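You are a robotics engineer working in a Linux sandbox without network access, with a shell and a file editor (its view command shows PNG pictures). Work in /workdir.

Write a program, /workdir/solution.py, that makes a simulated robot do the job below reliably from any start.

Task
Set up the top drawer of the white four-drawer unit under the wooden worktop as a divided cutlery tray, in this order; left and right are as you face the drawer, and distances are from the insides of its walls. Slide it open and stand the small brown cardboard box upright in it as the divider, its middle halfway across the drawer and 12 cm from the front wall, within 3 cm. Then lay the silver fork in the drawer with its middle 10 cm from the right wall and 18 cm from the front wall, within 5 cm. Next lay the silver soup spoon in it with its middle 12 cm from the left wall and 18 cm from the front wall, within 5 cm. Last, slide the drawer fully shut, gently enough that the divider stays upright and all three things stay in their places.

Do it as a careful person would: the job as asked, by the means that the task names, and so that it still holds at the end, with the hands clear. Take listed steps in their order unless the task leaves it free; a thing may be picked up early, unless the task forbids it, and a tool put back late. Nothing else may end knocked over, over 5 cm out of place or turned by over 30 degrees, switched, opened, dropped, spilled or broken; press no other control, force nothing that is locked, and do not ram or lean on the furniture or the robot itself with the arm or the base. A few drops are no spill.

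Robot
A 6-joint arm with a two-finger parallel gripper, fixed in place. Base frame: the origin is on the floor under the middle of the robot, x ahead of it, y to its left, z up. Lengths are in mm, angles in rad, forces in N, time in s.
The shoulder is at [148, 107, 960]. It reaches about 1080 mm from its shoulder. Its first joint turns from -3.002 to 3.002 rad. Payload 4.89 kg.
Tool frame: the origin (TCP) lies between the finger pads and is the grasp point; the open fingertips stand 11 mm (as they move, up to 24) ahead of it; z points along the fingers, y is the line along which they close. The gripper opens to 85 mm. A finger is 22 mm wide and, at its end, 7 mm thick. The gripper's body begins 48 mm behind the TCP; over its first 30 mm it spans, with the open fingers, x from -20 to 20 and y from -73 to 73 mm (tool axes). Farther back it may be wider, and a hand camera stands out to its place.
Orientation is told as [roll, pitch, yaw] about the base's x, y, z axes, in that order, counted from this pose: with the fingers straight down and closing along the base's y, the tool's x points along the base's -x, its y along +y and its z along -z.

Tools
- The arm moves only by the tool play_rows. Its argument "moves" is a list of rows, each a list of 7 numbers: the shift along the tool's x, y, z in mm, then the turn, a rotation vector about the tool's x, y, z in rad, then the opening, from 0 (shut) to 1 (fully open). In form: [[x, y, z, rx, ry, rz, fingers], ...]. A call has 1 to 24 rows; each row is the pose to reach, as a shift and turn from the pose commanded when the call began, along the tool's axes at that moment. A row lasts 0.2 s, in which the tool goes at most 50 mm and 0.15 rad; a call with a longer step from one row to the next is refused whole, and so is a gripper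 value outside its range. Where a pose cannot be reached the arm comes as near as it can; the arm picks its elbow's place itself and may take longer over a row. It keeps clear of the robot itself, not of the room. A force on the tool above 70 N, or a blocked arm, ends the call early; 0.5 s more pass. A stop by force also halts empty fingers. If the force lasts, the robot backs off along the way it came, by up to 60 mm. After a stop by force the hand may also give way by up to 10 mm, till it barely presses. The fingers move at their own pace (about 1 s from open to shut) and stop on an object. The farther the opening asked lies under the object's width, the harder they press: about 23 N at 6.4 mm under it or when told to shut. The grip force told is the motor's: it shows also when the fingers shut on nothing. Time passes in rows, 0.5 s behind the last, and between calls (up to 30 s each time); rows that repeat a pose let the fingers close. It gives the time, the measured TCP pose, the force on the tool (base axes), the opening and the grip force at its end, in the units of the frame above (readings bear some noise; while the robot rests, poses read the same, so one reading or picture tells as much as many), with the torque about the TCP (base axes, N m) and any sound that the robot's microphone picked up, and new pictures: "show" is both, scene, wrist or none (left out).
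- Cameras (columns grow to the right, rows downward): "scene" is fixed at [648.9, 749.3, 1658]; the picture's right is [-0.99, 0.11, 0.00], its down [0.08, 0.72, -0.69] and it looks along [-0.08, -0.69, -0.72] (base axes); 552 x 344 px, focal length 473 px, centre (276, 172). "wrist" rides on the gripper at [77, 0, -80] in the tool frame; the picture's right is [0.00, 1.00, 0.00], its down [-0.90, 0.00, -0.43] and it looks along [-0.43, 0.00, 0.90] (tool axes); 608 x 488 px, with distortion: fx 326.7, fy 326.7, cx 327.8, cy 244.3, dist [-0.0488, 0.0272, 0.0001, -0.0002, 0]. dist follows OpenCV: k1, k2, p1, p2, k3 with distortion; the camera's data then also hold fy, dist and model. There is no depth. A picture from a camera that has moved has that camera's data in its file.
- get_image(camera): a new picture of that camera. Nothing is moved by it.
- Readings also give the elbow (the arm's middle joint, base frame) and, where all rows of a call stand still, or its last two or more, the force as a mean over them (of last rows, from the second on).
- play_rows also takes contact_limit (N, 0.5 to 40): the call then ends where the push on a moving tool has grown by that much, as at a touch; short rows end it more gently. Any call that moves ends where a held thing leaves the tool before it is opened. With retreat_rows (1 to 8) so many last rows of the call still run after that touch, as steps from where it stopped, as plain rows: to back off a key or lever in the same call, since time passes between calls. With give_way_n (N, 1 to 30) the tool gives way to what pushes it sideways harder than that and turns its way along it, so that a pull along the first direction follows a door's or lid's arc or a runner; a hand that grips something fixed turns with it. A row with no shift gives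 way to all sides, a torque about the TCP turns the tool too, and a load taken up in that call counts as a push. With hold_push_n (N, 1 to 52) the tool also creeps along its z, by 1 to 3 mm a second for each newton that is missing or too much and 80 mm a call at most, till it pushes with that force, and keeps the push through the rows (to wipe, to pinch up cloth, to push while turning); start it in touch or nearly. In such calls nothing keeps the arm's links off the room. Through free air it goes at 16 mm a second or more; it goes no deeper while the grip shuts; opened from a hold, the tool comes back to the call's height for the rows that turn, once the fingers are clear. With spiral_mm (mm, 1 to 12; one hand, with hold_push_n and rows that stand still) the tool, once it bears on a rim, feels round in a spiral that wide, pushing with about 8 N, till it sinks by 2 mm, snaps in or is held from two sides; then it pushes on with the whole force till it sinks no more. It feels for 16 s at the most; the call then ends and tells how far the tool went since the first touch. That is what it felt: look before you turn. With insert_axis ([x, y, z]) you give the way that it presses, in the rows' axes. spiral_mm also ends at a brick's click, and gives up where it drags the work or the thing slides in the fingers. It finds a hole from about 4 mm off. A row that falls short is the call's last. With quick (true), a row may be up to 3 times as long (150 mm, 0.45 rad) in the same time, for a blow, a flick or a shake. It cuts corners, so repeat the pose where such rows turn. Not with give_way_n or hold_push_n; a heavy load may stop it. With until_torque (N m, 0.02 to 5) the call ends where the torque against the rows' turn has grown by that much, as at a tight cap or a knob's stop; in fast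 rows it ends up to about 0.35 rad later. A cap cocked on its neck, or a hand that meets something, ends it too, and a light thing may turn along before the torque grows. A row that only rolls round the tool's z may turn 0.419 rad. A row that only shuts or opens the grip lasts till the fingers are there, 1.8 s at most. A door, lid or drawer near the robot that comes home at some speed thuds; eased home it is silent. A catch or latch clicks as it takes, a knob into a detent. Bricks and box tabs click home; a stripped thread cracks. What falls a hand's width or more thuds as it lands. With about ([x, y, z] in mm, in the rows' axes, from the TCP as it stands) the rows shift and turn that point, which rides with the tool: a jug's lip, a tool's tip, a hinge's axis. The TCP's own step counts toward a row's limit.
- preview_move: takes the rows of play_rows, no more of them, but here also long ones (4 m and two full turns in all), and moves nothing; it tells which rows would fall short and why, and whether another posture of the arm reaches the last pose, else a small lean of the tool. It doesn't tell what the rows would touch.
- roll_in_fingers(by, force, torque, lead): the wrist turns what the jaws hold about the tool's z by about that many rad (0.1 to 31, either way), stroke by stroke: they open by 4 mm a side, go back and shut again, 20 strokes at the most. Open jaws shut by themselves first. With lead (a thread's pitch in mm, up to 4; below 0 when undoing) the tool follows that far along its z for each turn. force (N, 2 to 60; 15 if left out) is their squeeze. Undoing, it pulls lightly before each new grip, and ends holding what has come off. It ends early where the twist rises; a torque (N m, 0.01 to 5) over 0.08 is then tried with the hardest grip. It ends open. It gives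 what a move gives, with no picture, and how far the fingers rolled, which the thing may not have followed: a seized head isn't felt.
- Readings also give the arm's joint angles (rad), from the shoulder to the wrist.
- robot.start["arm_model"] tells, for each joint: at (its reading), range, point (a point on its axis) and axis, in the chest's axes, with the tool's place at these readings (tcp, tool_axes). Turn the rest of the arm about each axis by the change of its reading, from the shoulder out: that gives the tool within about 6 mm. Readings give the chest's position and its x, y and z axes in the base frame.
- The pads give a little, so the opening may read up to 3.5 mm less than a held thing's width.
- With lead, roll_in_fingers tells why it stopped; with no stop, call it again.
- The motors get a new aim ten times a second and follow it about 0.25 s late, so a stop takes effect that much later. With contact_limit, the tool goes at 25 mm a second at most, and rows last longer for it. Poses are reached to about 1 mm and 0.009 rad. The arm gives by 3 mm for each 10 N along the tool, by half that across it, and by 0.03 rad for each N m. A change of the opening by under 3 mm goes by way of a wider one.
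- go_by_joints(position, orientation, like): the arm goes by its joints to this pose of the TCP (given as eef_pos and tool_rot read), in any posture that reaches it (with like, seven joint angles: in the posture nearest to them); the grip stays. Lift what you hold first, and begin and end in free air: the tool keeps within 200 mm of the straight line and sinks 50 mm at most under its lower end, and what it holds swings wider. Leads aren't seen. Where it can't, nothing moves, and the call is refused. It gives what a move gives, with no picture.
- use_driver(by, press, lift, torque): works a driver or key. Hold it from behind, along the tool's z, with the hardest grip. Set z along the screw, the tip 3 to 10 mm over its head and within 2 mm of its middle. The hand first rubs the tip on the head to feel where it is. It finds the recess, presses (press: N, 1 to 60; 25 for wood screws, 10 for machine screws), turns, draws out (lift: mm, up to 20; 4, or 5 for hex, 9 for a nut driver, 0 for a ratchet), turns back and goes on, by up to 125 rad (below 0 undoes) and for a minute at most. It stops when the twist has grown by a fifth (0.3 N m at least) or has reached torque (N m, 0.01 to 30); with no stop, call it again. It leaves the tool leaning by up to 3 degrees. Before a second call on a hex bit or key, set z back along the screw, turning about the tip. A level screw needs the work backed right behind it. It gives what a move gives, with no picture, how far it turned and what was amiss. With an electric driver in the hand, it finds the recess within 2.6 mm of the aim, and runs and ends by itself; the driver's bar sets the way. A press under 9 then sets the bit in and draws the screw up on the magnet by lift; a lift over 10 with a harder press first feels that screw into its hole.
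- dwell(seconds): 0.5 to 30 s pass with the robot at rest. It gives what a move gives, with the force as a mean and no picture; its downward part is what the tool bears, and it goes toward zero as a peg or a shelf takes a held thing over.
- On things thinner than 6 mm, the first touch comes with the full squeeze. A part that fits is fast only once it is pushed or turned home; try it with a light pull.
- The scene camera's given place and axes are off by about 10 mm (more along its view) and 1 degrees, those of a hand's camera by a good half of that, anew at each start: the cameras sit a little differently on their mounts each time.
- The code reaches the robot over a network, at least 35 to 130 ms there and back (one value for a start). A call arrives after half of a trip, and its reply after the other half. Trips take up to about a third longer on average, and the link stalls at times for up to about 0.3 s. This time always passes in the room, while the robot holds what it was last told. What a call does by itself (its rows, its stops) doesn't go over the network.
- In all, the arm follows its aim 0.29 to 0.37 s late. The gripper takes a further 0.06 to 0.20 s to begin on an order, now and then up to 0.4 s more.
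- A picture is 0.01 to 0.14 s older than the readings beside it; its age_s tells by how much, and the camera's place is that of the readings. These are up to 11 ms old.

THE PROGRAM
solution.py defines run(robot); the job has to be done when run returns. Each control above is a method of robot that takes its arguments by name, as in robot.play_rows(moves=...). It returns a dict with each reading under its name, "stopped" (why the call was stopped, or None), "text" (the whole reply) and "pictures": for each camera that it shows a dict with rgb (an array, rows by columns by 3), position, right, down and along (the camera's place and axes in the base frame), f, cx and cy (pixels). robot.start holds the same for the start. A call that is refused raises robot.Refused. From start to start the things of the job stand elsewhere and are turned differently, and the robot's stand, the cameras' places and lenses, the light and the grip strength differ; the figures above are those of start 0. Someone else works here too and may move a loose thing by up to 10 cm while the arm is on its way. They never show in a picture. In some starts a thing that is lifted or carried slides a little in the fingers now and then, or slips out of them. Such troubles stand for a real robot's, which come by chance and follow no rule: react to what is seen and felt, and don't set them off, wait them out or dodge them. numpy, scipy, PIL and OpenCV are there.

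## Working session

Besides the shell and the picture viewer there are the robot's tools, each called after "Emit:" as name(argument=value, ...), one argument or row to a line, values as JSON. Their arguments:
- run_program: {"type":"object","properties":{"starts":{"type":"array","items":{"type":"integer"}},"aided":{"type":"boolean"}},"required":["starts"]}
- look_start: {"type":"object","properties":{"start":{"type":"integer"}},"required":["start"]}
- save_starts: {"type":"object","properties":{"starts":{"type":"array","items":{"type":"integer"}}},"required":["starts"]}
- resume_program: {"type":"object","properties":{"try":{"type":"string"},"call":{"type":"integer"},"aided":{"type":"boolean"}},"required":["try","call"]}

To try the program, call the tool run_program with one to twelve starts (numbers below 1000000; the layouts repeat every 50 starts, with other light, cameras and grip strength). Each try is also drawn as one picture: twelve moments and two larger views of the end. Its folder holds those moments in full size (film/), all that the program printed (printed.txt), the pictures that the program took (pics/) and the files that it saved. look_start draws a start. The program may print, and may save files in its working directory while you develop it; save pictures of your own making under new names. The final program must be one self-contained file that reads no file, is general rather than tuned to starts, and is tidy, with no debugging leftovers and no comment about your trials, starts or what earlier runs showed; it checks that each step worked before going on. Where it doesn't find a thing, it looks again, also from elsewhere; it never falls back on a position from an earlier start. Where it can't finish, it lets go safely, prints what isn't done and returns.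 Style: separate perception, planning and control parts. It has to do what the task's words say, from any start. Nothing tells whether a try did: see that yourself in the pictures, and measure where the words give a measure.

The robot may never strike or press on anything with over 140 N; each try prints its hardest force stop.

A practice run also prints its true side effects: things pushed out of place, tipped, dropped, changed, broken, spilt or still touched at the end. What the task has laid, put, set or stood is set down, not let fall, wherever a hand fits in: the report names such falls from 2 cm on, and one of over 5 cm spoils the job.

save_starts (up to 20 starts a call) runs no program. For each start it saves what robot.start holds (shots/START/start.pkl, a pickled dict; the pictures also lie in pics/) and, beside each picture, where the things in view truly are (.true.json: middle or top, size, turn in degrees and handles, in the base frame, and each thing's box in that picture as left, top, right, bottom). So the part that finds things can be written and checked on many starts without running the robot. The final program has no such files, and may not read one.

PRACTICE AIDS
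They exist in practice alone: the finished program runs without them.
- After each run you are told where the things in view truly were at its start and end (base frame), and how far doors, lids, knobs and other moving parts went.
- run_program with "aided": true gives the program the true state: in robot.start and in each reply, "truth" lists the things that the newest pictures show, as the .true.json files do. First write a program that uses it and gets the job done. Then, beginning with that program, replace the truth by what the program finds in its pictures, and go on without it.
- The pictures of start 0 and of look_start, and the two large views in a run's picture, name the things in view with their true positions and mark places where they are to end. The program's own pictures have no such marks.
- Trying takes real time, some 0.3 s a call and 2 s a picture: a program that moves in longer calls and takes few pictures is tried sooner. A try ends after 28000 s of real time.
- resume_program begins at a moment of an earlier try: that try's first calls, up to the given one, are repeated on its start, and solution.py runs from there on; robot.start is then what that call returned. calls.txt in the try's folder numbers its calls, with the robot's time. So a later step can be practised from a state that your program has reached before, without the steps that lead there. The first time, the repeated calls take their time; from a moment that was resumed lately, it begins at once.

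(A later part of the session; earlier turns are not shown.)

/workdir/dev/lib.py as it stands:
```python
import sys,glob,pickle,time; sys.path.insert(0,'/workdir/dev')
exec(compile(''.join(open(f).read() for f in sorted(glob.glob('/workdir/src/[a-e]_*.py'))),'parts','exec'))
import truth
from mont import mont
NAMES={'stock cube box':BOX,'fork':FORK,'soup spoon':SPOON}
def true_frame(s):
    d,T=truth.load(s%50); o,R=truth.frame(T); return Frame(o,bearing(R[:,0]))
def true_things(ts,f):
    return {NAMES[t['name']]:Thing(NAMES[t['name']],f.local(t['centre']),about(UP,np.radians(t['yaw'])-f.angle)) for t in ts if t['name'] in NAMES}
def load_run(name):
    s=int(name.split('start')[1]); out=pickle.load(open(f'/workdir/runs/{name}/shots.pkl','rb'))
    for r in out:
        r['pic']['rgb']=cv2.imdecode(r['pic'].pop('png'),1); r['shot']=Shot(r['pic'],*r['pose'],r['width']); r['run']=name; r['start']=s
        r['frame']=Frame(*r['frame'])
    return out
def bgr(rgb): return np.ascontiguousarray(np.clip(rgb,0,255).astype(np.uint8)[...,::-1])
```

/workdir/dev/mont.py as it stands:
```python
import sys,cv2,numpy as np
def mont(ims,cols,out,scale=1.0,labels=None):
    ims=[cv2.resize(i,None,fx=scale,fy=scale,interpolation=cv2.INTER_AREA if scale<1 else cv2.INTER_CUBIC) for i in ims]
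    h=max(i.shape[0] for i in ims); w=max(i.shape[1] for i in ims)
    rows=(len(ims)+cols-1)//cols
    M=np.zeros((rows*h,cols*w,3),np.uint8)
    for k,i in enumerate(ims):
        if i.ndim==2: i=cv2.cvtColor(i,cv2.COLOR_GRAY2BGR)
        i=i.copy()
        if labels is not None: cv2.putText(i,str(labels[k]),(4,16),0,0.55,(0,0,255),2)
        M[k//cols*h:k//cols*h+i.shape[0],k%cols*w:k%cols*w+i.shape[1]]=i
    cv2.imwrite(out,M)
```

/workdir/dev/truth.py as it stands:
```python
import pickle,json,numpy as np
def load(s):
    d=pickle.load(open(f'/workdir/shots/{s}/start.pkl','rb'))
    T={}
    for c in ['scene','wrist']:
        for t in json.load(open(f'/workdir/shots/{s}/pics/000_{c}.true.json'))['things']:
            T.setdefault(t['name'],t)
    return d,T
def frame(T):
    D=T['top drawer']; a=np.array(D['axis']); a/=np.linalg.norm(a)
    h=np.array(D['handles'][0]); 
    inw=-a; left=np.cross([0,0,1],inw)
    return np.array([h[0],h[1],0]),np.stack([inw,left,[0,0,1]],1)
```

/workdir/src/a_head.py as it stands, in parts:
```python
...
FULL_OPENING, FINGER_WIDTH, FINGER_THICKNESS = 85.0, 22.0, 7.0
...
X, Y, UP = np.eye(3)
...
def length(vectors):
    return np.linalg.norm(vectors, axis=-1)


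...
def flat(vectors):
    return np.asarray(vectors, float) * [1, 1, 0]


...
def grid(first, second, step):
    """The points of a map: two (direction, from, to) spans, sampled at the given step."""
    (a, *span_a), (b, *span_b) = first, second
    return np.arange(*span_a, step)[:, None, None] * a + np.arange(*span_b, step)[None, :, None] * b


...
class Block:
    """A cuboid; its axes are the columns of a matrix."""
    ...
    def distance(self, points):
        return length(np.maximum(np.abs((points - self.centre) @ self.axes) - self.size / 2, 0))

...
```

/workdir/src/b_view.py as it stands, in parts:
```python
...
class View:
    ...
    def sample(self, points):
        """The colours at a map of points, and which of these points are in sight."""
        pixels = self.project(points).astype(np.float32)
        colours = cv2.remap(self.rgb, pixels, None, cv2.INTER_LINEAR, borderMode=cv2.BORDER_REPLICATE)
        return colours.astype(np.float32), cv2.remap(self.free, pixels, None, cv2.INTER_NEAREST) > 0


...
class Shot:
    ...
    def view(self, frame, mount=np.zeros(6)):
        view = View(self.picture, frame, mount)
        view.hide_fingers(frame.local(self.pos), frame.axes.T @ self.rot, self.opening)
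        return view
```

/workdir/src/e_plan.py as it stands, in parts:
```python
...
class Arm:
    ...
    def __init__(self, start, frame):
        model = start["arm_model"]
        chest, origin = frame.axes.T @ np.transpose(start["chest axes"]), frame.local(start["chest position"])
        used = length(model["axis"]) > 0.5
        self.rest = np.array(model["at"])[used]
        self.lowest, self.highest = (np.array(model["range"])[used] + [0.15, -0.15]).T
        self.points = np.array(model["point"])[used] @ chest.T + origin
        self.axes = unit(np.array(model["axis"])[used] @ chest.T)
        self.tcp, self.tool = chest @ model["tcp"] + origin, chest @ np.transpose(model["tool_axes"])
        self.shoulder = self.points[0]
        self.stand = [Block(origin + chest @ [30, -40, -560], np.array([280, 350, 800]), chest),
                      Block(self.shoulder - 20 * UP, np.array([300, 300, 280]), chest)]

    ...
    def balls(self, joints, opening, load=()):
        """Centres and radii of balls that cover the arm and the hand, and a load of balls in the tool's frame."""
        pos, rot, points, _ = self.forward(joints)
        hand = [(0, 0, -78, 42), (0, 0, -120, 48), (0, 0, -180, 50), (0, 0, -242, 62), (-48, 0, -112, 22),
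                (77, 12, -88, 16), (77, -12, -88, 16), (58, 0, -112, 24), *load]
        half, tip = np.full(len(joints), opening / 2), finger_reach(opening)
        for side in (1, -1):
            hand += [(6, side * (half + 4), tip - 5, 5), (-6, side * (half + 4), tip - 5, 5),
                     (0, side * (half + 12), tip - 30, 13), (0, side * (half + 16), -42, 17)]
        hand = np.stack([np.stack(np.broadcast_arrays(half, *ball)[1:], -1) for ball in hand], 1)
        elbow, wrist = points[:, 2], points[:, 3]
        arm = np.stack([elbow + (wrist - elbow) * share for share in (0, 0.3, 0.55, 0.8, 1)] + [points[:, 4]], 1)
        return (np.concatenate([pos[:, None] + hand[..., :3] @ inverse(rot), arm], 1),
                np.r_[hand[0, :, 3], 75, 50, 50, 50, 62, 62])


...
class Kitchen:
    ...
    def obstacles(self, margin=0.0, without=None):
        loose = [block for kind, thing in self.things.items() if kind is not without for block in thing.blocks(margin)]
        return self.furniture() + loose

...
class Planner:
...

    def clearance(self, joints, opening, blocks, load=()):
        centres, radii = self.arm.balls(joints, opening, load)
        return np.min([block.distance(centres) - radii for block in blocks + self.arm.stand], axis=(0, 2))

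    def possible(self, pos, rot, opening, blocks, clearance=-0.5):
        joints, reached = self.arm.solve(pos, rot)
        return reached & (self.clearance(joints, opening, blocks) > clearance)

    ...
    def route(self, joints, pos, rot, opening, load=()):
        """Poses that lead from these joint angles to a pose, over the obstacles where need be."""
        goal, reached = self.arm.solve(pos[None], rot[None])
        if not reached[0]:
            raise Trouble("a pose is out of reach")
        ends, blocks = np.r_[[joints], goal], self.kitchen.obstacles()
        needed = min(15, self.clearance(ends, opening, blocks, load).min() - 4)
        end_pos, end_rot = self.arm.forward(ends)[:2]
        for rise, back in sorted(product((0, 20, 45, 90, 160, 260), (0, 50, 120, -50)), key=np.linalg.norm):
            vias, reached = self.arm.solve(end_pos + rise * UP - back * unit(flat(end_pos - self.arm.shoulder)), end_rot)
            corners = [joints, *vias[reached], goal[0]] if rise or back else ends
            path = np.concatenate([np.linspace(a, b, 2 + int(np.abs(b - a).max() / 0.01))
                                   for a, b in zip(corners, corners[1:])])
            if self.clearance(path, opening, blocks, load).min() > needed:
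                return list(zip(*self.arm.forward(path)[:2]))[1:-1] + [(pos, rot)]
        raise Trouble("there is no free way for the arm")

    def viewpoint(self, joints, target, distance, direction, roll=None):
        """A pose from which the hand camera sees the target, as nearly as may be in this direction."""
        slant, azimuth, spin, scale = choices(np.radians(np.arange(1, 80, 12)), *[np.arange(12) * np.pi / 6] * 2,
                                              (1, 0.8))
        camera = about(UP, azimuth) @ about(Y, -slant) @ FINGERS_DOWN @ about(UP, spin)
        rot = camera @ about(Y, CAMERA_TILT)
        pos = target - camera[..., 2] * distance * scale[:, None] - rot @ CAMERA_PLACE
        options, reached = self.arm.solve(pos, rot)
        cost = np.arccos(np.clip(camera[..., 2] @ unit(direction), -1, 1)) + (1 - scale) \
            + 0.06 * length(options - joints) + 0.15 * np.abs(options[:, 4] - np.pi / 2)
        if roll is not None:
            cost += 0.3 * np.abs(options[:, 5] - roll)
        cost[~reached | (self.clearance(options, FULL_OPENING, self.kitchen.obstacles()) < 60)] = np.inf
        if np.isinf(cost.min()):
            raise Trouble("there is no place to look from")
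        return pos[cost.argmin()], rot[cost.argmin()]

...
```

View /workdir/view/a.png

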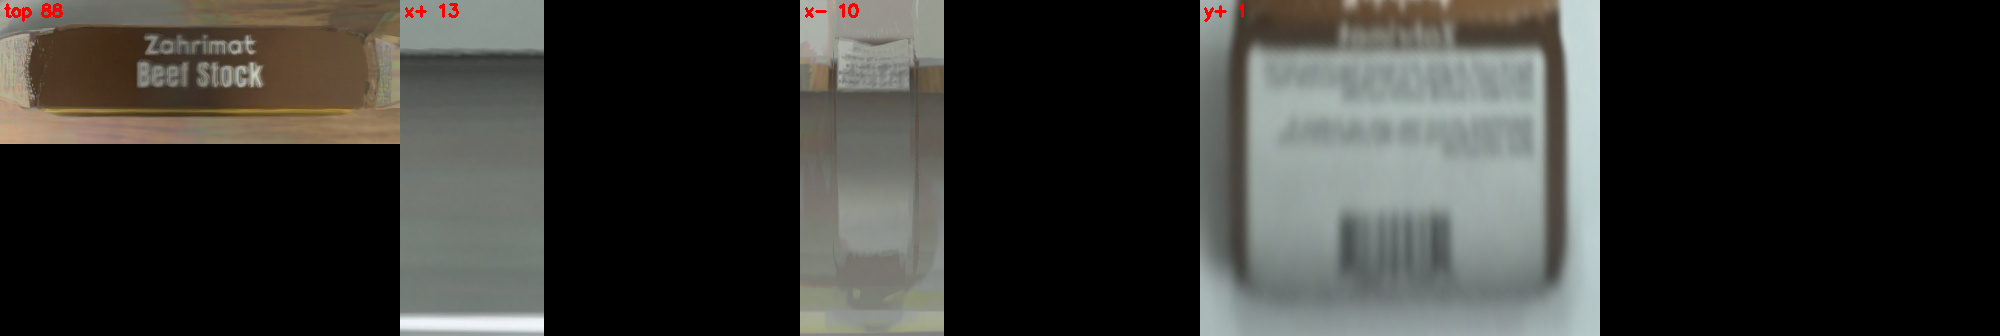

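```bash
cd /workdir; python - <<'E'
p='/workdir/src/e_plan.py'; s=open(p).read()
s=s.replace('''                      Block(self.shoulder - 20 * UP, np.array([300, 300, 280]), chest)]''','''                      Block(origin + chest @ [-85, -160, 300], np.array([140, 140, 1000]), chest),
                      Block(self.shoulder - 20 * UP, np.array([280, 280, 280]), chest)]''')
s=s.replace('''(0, side * (half + 16), -42, 17)]''','''(0, side * (half + 16), -42, 17),
                     (0, side * (half / 4 + 46), -68, 18)]''')
s=s.replace("75, 50, 50, 50, 62, 62]","80, 55, 55, 60, 80, 80]")
s=s.replace('''    def clearance(self, joints, opening, blocks, load=()):
        centres, radii = self.arm.balls(joints, opening, load)
        return np.min([block.distance(centres) - radii for block in blocks + self.arm.stand], axis=(0, 2))''','''    def clearances(self, joints, opening, blocks, load=()):
        """How far each of the arm's balls is from the nearest obstacle."""
        centres, radii = self.arm.balls(joints, opening, load)
        return np.min([block.distance(centres) - radii for block in blocks + self.arm.stand], axis=0)''')
s=s.replace("(self.clearance(joints, opening, blocks) > clearance)","(self.clearances(joints, opening, blocks).min(1) > clearance)")
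s=s.replace("needed = min(15, self.clearance(ends, opening, blocks, load).min() - 4)","needed = np.minimum(self.clearances(ends, opening, blocks, load).min(0), 24) - 4")
s=s.replace("if self.clearance(path, opening, blocks, load).min() > needed:","if (self.clearances(path, opening, blocks, load) > needed).all():")
s=s.replace("self.clearance(options, FULL_OPENING, self.kitchen.obstacles()) < 60","self.clearances(options, FULL_OPENING, self.kitchen.obstacles()).min(1) < 50")
open(p,'w').write(s)
E
cd dev; cat >> lib.py <<'E'
import os
def all_shots(prefixes,where=None):
    for run in sorted(os.listdir('/workdir/runs')):
        if run[:3] in prefixes and os.path.exists(f'/workdir/runs/{run}/shots.pkl'):
            R=load_run(run); mount=R[-1]['mount']; f=true_frame(R[0]['start'])
            for k,r in enumerate(R):
                if r['cam']=='wrist' and (where is None or any(w in r['where'] for w in where)):
                    r['id']=f"{run[:3]}_{r['start']}:{k}"; r['mount']=mount; r['f']=f; r['view']=r['shot'].view(f,mount)
                    r['things']=true_things(r['truth'] or [],f); r['tilt']={NAMES[t['name']]:t['tilt'] for t in r['truth'] or [] if t['name'] in NAMES}
                    yield r
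E
python - <<'E'
from lib import *
rng=np.random.default_rng(0); rows={'w':[], 'd':[]}
for r in all_shots(('010','011'),('search','come_over','survey')):
    for k in (FORK,SPOON):
        if k not in r['things']: continue
        t=r['things'][k]; lev=910 if t.centre[2]>880 else 760
        pts=flat(t.centre)+lev*UP+grid((Y,-45,45),(X,-120,120),0.8)@t.axes.T
        rgb,seen=r['view'].sample(pts); d=r['view'].position-t.centre
        if seen.mean()>0.9 and d[2]/length(d)>0.7 and ((lev==760 and r['view'].position[0]<-20) or (lev==910 and length(d)<380)): rows['w' if lev==910 else 'd'].append((bgr(rgb),r['id']))
sel=[rows['w'][i] for i in rng.permutation(len(rows['w']))[:36]]+[rows['d'][i] for i in rng.permutation(len(rows['d']))[:24]]
mont([a for a,_ in sel],6,'../view/a.png',1.0,[b[4:] for _,b in sel]); print(len(rows['w']),len(rows['d']))
E
```

```text
62 69
```

View /workdir/view/a.png

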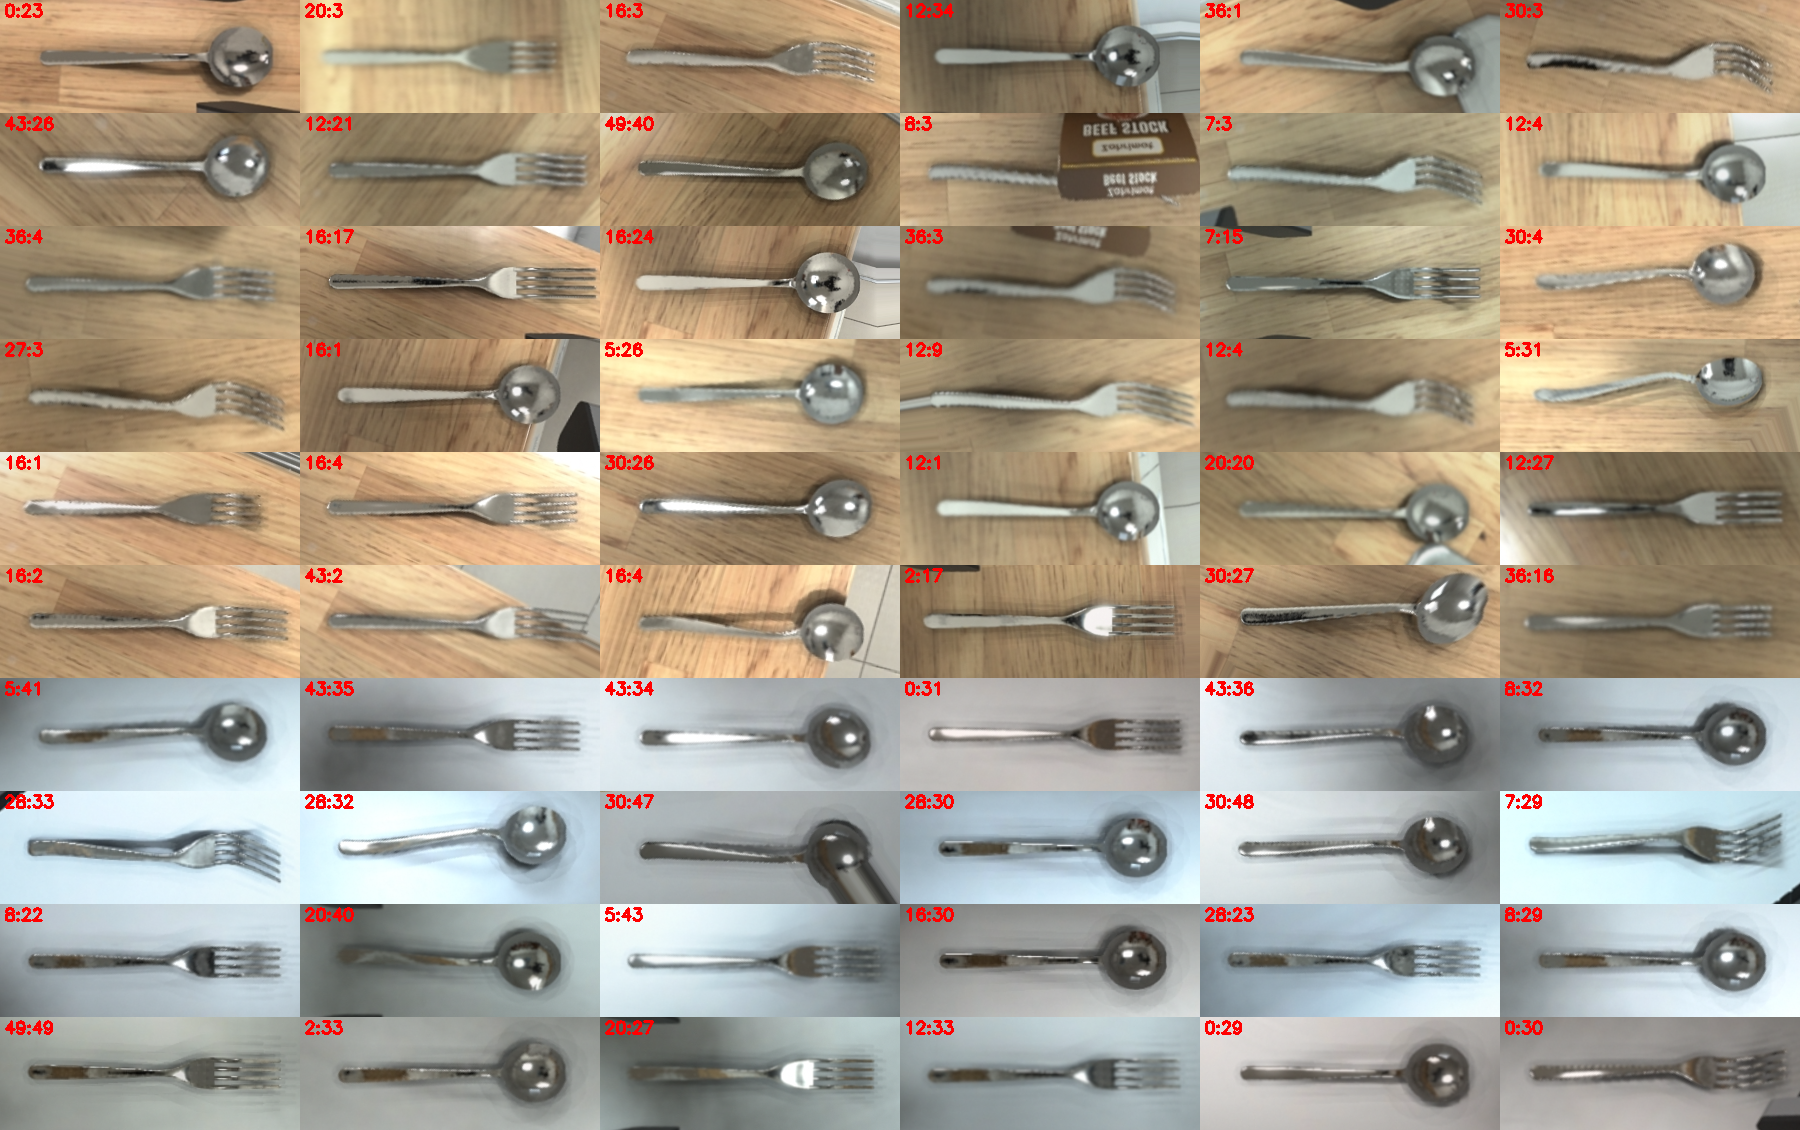

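```bash
cd /workdir && ls && cat build.sh && wc -l src/*.py dev/*.py
```

```text
__pycache__
build.sh
dev
pics
runs
shots
solution.py
src
start0
view
#!/bin/bash
# ./build.sh stub | dev | final
cd /workdir
cat src/[a-z]_*.py > solution.py
case $1 in
  stub) (cat dev/hook.py; echo "STUB = True") >> solution.py;;
  dev) (cat dev/hook.py; echo "STUB = False") >> solution.py;;
esac
python -m py_compile solution.py && wc -l solution.py
  182 src/a_head.py
  140 src/b_view.py
   86 src/c_furniture.py
    4 src/d_things.py
  316 src/e_plan.py
   81 src/f_hand.py
  232 src/g_job.py
  132 dev/base.py
   73 dev/cam.py
   26 dev/exp1.py
   28 dev/exp2.py
   26 dev/exp3.py
   22 dev/exp4.py
   67 dev/exp5.py
   72 dev/hook.py
   31 dev/kin.py
   26 dev/lib.py
   12 dev/mont.py
   22 dev/p1.py
   23 dev/reach.py
   22 dev/reach2.py
    8 dev/t1.py
   16 dev/t2.py
   21 dev/t3.py
   10 dev/t4.py
   16 dev/t5.py
   18 dev/t6.py
   13 dev/truth.py
 1725 total
```

```bash
cd /workdir && cat src/a_head.py src/b_view.py
```

```text
"""Set up the top drawer as a divided cutlery tray.

Lengths are in mm, angles in rad unless a name says degrees. Places are given in the kitchen frame, which is found
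from the pictures: its origin is on the floor under the middle of the shut drawer's handle, x points into the
furniture, y to the left as one faces it, z up.
"""
from dataclasses import dataclass, field, replace
from itertools import combinations, product

import cv2
import numpy as np
from scipy.ndimage import map_coordinates
from scipy.optimize import least_squares, minimize
from scipy.spatial.transform import Rotation

# ----------------------------------------------------------------------------------------------------------------
# Sizes of the furniture, the things and the hand
# ----------------------------------------------------------------------------------------------------------------

WORKTOP_Z, WORKTOP_THICKNESS, WORKTOP_EDGE_X, WORKTOP_END_Y, SINK_X, SINK_Y = 910.0, 40.0, -2.0, 288.0, 90.0, -380.0
HANDLE_Z, HANDLE_LENGTH, HANDLE_THICKNESS = 796.0, 220.0, 12.0
PANEL_X, PANEL_THICKNESS, PANEL_TOP_Z, PANEL_WIDTH = 47.3, 18.0, 866.0, 532.0
FRONT_WALL_X, INNER_WIDTH, WALL_THICKNESS, RIM_Z, FLOOR_Z = 67.5, 448.0, 12.0, 838.0, 760.0

WORKING_PULL, DRAWER_APPROACH, DRAWER_PLAY = 370.0, 60.0, 32.0
HOVER, CARRY_Z = 100.0, WORKTOP_Z + 45

FULL_OPENING, FINGER_WIDTH, FINGER_THICKNESS = 85.0, 22.0, 7.0
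CAMERA_PLACE, CAMERA_TILT = np.array([77.0, 0.0, -80.0]), 0.446
FINGERS_DOWN = np.diag([-1.0, 1.0, -1.0])

X, Y, UP = np.eye(3)

# Looks at the worktop: the spot looked at, the viewing direction and the roll of the wrist.
SURVEY = [(130, -170, (0.1, 0.35, -1), 0.0), (90, 90, (0, 0, -1), 1.6), (110, -40, (0.5, 0, -1), -0.3),
          (150, -130, (0, -0.3, -1), -1.6), (90, 120, (0.3, 0.3, -1), 0.6), (90, 0, (0, 0, -1), -2.4),
          (60, -100, (0.3, -0.3, -1), 2.2)]


@dataclass(frozen=True)
class Kind:
    """One of the things to put away: its size, and its place counted from the front wall and the drawer's middle."""
    name: str
    size: tuple
    grip_width: float
    from_front: float
    to_left: float
    tolerance: float


BOX = Kind("box", (88.0, 24.0, 72.0), 24.0, 120.0, 0.0, 30.0)
FORK = Kind("fork", (195.0, 25.0, 22.0), 9.0, 180.0, 100.0 - INNER_WIDTH / 2, 50.0)
SPOON = Kind("spoon", (177.0, 45.0, 18.0), 9.0, 180.0, INNER_WIDTH / 2 - 120.0, 50.0)


class Trouble(Exception):
    """A step could not be done."""


# ----------------------------------------------------------------------------------------------------------------
# Geometry
# ----------------------------------------------------------------------------------------------------------------

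def length(vectors):
    return np.linalg.norm(vectors, axis=-1)


def unit(vectors):
    return vectors / length(vectors)[..., None]


def flat(vectors):
    return np.asarray(vectors, float) * [1, 1, 0]


def heading(angle):
    return np.stack([np.cos(angle), np.sin(angle), np.zeros_like(angle)], -1)


def bearing(vectors):
    return np.arctan2(vectors[..., 1], vectors[..., 0])


def wrap(angle, period=2 * np.pi):
    return (angle + period / 2) % period - period / 2


def turn(vectors):
    return Rotation.from_rotvec(vectors).as_matrix()


def about(axis, angles):
    return turn(np.multiply.outer(angles, axis))


def turn_vector(matrices):
    return Rotation.from_matrix(matrices).as_rotvec()


def inverse(matrices):
    return np.swapaxes(matrices, -1, -2)


def apply(matrices, vectors):
    return np.einsum("...ij,...j->...i", matrices, vectors)


def choices(*values):
    """Every combination of the values, as one array for each."""
    return np.array(list(product(*values)), float).T


def both_ways(*degrees):
    return np.radians([0, *degrees, *(-np.array(degrees))])


def grid(first, second, step):
    """The points of a map: two (direction, from, to) spans, sampled at the given step."""
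    (a, *span_a), (b, *span_b) = first, second
    return np.arange(*span_a, step)[:, None, None] * a + np.arange(*span_b, step)[None, :, None] * b


class Frame:
    """A level frame, placed in the robot's base frame."""

    def __init__(self, origin=np.zeros(3), angle=0.0):
        self.origin, self.angle, self.axes = origin, angle, about(UP, angle)

    def local(self, points):
        return (np.asarray(points) - self.origin) @ self.axes

    def moved(self, shift, angle=0.0):
        return Frame(self.origin + self.axes @ shift, self.angle + angle)


@dataclass
class Block:
    """A cuboid; its axes are the columns of a matrix."""
    centre: np.ndarray
    size: np.ndarray
    axes: np.ndarray = field(default_factory=lambda: np.eye(3))

    @classmethod
    def spanning(cls, *spans):
        return cls(np.mean(spans, 1), np.ptp(spans, axis=1))

    def distance(self, points):
        return length(np.maximum(np.abs((points - self.centre) @ self.axes) - self.size / 2, 0))

    def corners(self):
        return self.centre + (choices(*[(-0.5, 0.5)] * 3).T * self.size) @ self.axes.T


@dataclass
class Thing:
    """A thing as it lies. Its axes run along its length (towards a piece of cutlery's head), width and height."""
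    kind: Kind
    centre: np.ndarray
    axes: np.ndarray

    @property
    def height(self):
        return np.abs(self.axes[2]) @ self.kind.size

    @property
    def level(self):
        return self.centre[2] - self.height / 2

    def gap_to(self, other):
        """How far it lies from another sighting of it, with a degree of turn counted as a mm."""
        angle = wrap(bearing(self.axes[:, 0]) - bearing(other.axes[:, 0]), np.pi)
        return max(length(self.centre - other.centre), abs(np.degrees(angle)))

    def blocks(self, margin=0.0):
        """Its rough shape, grown sideways by a margin."""
        size, grown = np.array(self.kind.size), 2 * margin * (np.abs(self.axes[2]) < 0.5)
        if self.kind is BOX:
            return [Block(self.centre, size + grown, self.axes)]
        return [Block(self.centre, np.array([size[0], self.kind.grip_width, size[2]]) + grown, self.axes),
                Block(self.centre + self.axes[:, 0] * size[0] * 0.34, size * [0.32, 1, 1] + grown, self.axes)]


# ----------------------------------------------------------------------------------------------------------------
# Perception: cameras
# ----------------------------------------------------------------------------------------------------------------

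def finger_reach(opening):
    """How far the fingertips stand ahead of the TCP."""
    return np.interp(opening, [0, 25, 45, 65, FULL_OPENING], [24.0, 24.0, 21.6, 17.4, 11.0])


class View:
    """A picture with its camera, placed in a frame. The mount is a correction (shift, turn) of the camera's pose."""

    def __init__(self, picture, frame, mount=np.zeros(6)):
        self.rgb = np.ascontiguousarray(picture["rgb"], np.uint8)
        given = frame.axes.T @ np.stack([picture["right"], picture["down"], picture["along"]], 1)
        self.position = frame.local(picture["position"]) + given @ mount[:3]
        self.axes = given @ turn(mount[3:])
        self.focal = np.array([picture["f"], picture.get("fy", picture["f"])])
        self.centre = np.array([picture["cx"], picture["cy"]]) - 0.5
        self.distortion = np.array(picture.get("dist", np.zeros(5)), float)
        self.free = np.ones(self.rgb.shape[:2], np.uint8)

    def hide_fingers(self, pos, rot, opening):
        """Mark the pixels that the hand itself covers."""
        inner, tip = opening / 2, finger_reach(opening)
        parts = [([-13, 13], [inner - 2, inner + 12], [-35, tip + 2]),
                 ([-13, 13], [inner, inner + 20], [-35, tip - 16]),
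                 ([-21, 21], [inner - 3, inner + 32], [-50, tip - 42]),
                 ([-21, 21], [0, 80], [-60, -47])]
        for part, side in product(parts, (1, -1)):
            corners = pos + (np.array(list(product(*part))) * [1, side, 1]) @ rot.T
            cv2.fillConvexPoly(self.free, cv2.convexHull(self.project(corners).round().astype(np.int32)), 0)

    def distort(self, xy):
        k1, k2, p1, p2, k3 = self.distortion
        x, y = xy[..., 0], xy[..., 1]
        r2 = x * x + y * y
        gain = 1 + r2 * (k1 + r2 * (k2 + r2 * k3))
        return np.stack([x * gain + 2 * p1 * x * y + p2 * (r2 + 2 * x * x),
                         y * gain + 2 * p2 * x * y + p1 * (r2 + 2 * y * y)], -1)

    def project(self, points):
        local = (np.asarray(points) - self.position) @ self.axes
        ideal = np.clip(local[..., :2] / np.maximum(local[..., 2:], 1e-3), -2.5, 2.5)
        return self.distort(ideal) * self.focal + self.centre

    def on_level(self, pixels, height):
        """Where the rays through these pixels meet a level plane."""
        seen = (np.asarray(pixels, float) - self.centre) / self.focal
        ideal = seen.copy()
        for _ in range(8):
            ideal += seen - self.distort(ideal)
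        rays = np.concatenate([ideal, np.ones_like(ideal[..., :1])], -1) @ self.axes.T
        return self.position + rays * (height - self.position[2]) / np.minimum(rays[..., 2:], -1e-3)

    def sample(self, points):
        """The colours at a map of points, and which of these points are in sight."""
        pixels = self.project(points).astype(np.float32)
        colours = cv2.remap(self.rgb, pixels, None, cv2.INTER_LINEAR, borderMode=cv2.BORDER_REPLICATE)
        return colours.astype(np.float32), cv2.remap(self.free, pixels, None, cv2.INTER_NEAREST) > 0


def warmth(rgb):
    """Near zero for white, grey and steel; high for wood and brown card."""
    rgb = np.asarray(rgb, np.float32)
    return (rgb[..., 0] - rgb[..., 2]) / (rgb.sum(-1) + 30)


def wood_mask(rgb, seen):
    """The bright, warm parts of a picture or map, whatever its colour cast."""
    rgb = cv2.GaussianBlur(np.asarray(rgb, np.float32), (0, 0), 1.2)
    warm, lit = warmth(rgb), seen & (rgb[..., 0] > 70)
    if not lit.any():
        return lit
    return lit & (warm > np.percentile(warm[lit], 93) - 0.11)


def peak_offset(before, peak, after):
    """Where a parabola through three samples has its top, counted from the middle one."""
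    return 0.5 * (before - after) / min(before - 2 * peak + after, -1e-9)


def match_grain(first, second, patch=18, search=26, spacing=20):
    """Pairs of map cells at which two (grain, usable) maps show the same piece of wood."""
    (grain_a, usable_a), (grain_b, usable_b) = first, second
    rim, pairs = patch + search, []
    for row, col in product(*(range(rim, size - rim, spacing) for size in grain_a.shape)):
        if not (usable_a[row, col] and usable_b[row, col]):
            continue
        scores = cv2.matchTemplate(grain_b[row - rim:row + rim + 1, col - rim:col + rim + 1],
                                   grain_a[row - patch:row + patch + 1, col - patch:col + patch + 1],
                                   cv2.TM_CCOEFF_NORMED)
        i, j = np.unravel_index(scores.argmax(), scores.shape)
        if scores[i, j] > 0.6 and 0 < min(i, j) and max(i, j) < 2 * search:
            pairs.append([(row, col), (row + i - search + peak_offset(*scores[i - 1:i + 2, j]),
                                       col + j - search + peak_offset(*scores[i, j - 1:j + 2]))])
    return np.array(pairs).reshape(-1, 2, 2)


def calibrate_mount(shots, frame):
    """The correction of the hand camera's pose under which the worktop's grain coincides in all shots, or None."""
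    points = grid((X, -60, 480), (Y, -450, 330), 1.0) + WORKTOP_Z * UP
    views, maps, matches = [shot.view(frame) for shot in shots], [], []
    for view in views:
        rgb, seen = view.sample(points)
        light = np.log(rgb[..., 1] + 10)
        usable = cv2.erode(wood_mask(rgb, seen).astype(np.uint8), np.ones((31, 31), np.uint8), borderValue=0)
        maps.append((cv2.GaussianBlur(light, (0, 0), 0.8) - cv2.GaussianBlur(light, (0, 0), 5), usable))
    for i, j in product(range(len(views)), repeat=2):
        cells = match_grain(maps[i], maps[j]) if i < j else []
        if len(cells) >= 6:
            places = points[0, 0] + cells @ [X, Y]
            matches.append((i, views[i].project(places[:, 0]), j, views[j].project(places[:, 1])))
    if len(matches) < 3:
        return None

    def gaps(mount):
        fixed = [View(shot.picture, frame, mount) for shot in shots]
        apart = [(fixed[i].on_level(a, WORKTOP_Z) - fixed[j].on_level(b, WORKTOP_Z))[:, :2] for i, a, j, b in matches]
        return np.r_[np.concatenate(apart).ravel(), mount / spread]

    spread = np.repeat([10.0, 0.02], 3)
    fit = least_squares(gaps, np.zeros(6), loss="soft_l1", f_scale=0.5, x_scale=spread)
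    return fit.x if np.median(np.abs(fit.fun)) < 1.2 else None


@dataclass
class Shot:
    """A picture of the hand camera, with the tool's pose (base frame) and opening at the time."""
    picture: dict
    pos: np.ndarray
    rot: np.ndarray
    opening: float

    def view(self, frame, mount=np.zeros(6)):
        view = View(self.picture, frame, mount)
        view.hide_fingers(frame.local(self.pos), frame.axes.T @ self.rot, self.opening)
        return view
```

```bash
cd /workdir && cat src/c_furniture.py src/d_things.py src/f_hand.py
```

```text
# ----------------------------------------------------------------------------------------------------------------
# Perception: furniture
# ----------------------------------------------------------------------------------------------------------------

def worktop_plan(step):
    """A map of points around the drawer unit at the worktop's level, and which of them are wood."""
    points = grid((X, -250, 400), (Y, -850, 500), step) + WORKTOP_Z * UP
    x, y = points[..., 0], points[..., 1]
    wood = (x > WORKTOP_EDGE_X - WORKTOP_THICKNESS / 2) & (y < WORKTOP_END_Y) & ((x < SINK_X) | (y > SINK_Y))
    return points, wood.astype(np.float32)


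def find_worktop(picture):
    """A rough kitchen frame: the one in which a picture from afar best agrees with the worktop's plan, or None."""
    def warm_map(frame, points):
        rgb, seen = View(picture, frame).sample(points)
        return np.clip(warmth(rgb), *limits) * seen, seen.astype(np.float32)

    def agreement(warm, seen, wood):
        def total(first, second):
            return cv2.matchTemplate(first, second, cv2.TM_CCORR)
        everywhere = np.ones_like(wood)
        count = total(seen, everywhere) + 1
        share, mean = total(seen, wood) / count, total(warm, everywhere) / count
        spread = (share * (1 - share) + 0.01) * (total(warm * warm, everywhere) / count - mean ** 2 + 1e-4)
        return (total(warm, wood) / count - share * mean) / np.sqrt(spread) * (count > 0.4 * wood.size)

    limits = np.percentile(warmth(picture["rgb"]), [20, 93]).astype(np.float32)
    points, wood = worktop_plan(20.0)
    room, best = grid((X, 0, 1700), (Y, -1800, 1500), 20.0) + WORKTOP_Z * UP, (0.0, None)
    for angle in np.radians(np.arange(0, 360, 2)):
        scores = agreement(*warm_map(Frame(angle=angle), room), wood)
        cell = np.unravel_index(scores.argmax(), scores.shape)
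        if scores[cell] > best[0]:
            best = scores[cell], Frame(angle=angle).moved(room[cell] - points[0, 0])
    if best[0] < 0.6:
        return None
    points, wood = worktop_plan(5.0)

    def placed(change):
        return best[1].moved(flat(change), change[2] / 500)

    fit = minimize(lambda change: -agreement(*warm_map(placed(change), points), wood)[0, 0], np.zeros(3),
                   method="Nelder-Mead", options={"initial_simplex": np.r_[np.eye(3) * 15, [[0, 0, 0]]], "xatol": 1})
    return placed(fit.x)


def border_points(views, inward, offset, span):
    """Points on a border of the worktop, which is expected at this offset along its inward direction."""
    points = []
    for view in views:
        level = WORKTOP_Z - WORKTOP_THICKNESS * (view.position @ inward < offset)
        strip = grid((np.abs(np.cross(UP, inward)), *span), (inward, offset - 100, offset + 100), 1.0)[::5] + level * UP
        rgb, seen = view.sample(strip)
        rise = np.gradient(cv2.GaussianBlur(warmth(rgb), (0, 0), 1.5), axis=1)
        rise *= cv2.erode(seen.astype(np.uint8), np.ones((1, 31), np.uint8), borderValue=0)
        points += [line[row.argmax()] for line, row in zip(strip, rise) if row.max() > 0.01]
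    return np.reshape(points, (-1, 3))


def fit_line(along, across, slopes):
    """The straight line that most points lie on, as (offset, slope), or None."""
    counts, edges = zip(*(np.histogram(across - slope * along, np.arange(-400, 400, 3.0)) for slope in slopes))
    row, cell = np.unravel_index(np.argmax(counts), np.shape(counts))
    offset, slope = edges[row][cell] + 1.5, slopes[row]
    for band in (5, 4, 3):
        near = np.abs(across - offset - slope * along) < band
        if near.sum() < 20:
            return None
        slope = np.polyfit(along[near], across[near], 1)[0] if len(slopes) > 1 else slope
        offset = np.mean(across[near] - slope * along[near])
    return offset, slope


def refine_frame(shots, frame, mount):
    """The kitchen frame from the worktop's front edge and left end in close pictures, or None."""
    edge = border_points([shot.view(frame, mount) for shot in shots], X, WORKTOP_EDGE_X, (-450, 220))
    line = fit_line(edge[:, 1], edge[:, 0], np.arange(-0.08, 0.08, 0.003))
    if line is None:
        return None
    frame = frame.moved((line[0] - WORKTOP_EDGE_X) * X, -np.arctan(line[1]))
    end = border_points([shot.view(frame, mount) for shot in shots], -Y, -WORKTOP_END_Y, (10, 320))
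    line = fit_line(end[:, 0], end[:, 1], [0.0])
    return line and frame.moved((line[0] - WORKTOP_END_Y) * Y)


def find_things(view, kitchen):
    return {}


# ----------------------------------------------------------------------------------------------------------------
# Control: the hand
# ----------------------------------------------------------------------------------------------------------------

class Hand:
    """Moves the tool, works the fingers and takes pictures. Poses are given in its frame."""

    def __init__(self, robot):
        self.robot, self.reading, self.frame = robot, robot.start, Frame()
        self.opening = FULL_OPENING

    def pose_in(self, frame):
        rot = Rotation.from_euler("xyz", self.reading["tool_rot"]).as_matrix() @ FINGERS_DOWN
        return frame.local(self.reading["eef_pos"]), frame.axes.T @ rot

    @property
    def pos(self):
        return self.pose_in(self.frame)[0]

    @property
    def rot(self):
        return self.pose_in(self.frame)[1]

    @property
    def joints(self):
        return np.array(self.reading["joint angles"])[length(self.robot.start["arm_model"]["axis"]) > 0.5]

    @property
    def width(self):
        return self.reading["grip_width"]

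    def picture(self, camera):
        return self.robot.get_image(camera=camera)["pictures"][camera]

    def shot(self):
        return Shot(self.picture("wrist"), *self.pose_in(Frame()), self.width)

    def play(self, poses, **options):
        """Go through the poses, a row for each. Tells why the robot stopped early, if it did."""
        for first in range(0, len(poses), 24):
            start, axes = self.pos, self.rot
            rows = [np.r_[(pos - start) @ axes, turn_vector(axes.T @ rot), self.opening / FULL_OPENING].tolist()
                    for pos, rot in poses[first:first + 24]]
            try:
                self.reading = self.robot.play_rows(moves=rows, **options)
            except self.robot.Refused as refusal:
                raise Trouble(f"a move was refused ({refusal})") from None
            if self.reading["stopped"]:
                return self.reading["stopped"]
        return None

    def follow(self, path, step=35.0):
        """Go along a path of closely set poses, by about so many mm a row, and check that its end is reached."""
        places, axes = (np.array(part) for part in zip((self.pos, self.rot), *path))
        turns = length(turn_vector(inverse(axes[:-1]) @ axes[1:]))
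        way = np.cumsum(np.maximum(length(np.diff(places, axis=0)) / step, turns / 0.11))
        marks = np.searchsorted(way, np.linspace(0, way[-1], int(way[-1]) + 2)[1:-1])
        stopped = self.play([path[mark] for mark in marks] + path[-1:])
        if stopped:
            raise Trouble(f"a move was cut short ({stopped})")
        if length(self.pos - places[-1]) > 10 or length(turn_vector(self.rot.T @ axes[-1])) > 0.06:
            raise Trouble("the arm fell short of a pose")

    def straight(self, pos, rot=None, count=200):
        start, axes = self.pos, self.rot
        swing = np.zeros(3) if rot is None else turn_vector(axes.T @ rot)
        return [(start + (pos - start) * share, axes @ turn(swing * share)) for share in np.arange(1, count + 1) / count]

    def line(self, pos, rot=None, step=25.0):
        self.follow(self.straight(pos, rot), step)

    def feel(self, pos, rot=None, force=3.0, step=5.0):
        """Go slowly towards a pose, till something is touched. Tells whether something was."""
        count = int(length(pos - self.pos) / step) + 1
        return self.play(self.straight(pos, rot, count), contact_limit=force) is not None

    def grip(self, opening):
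        self.opening = float(opening)
        self.play([(self.pos, self.rot)])
```

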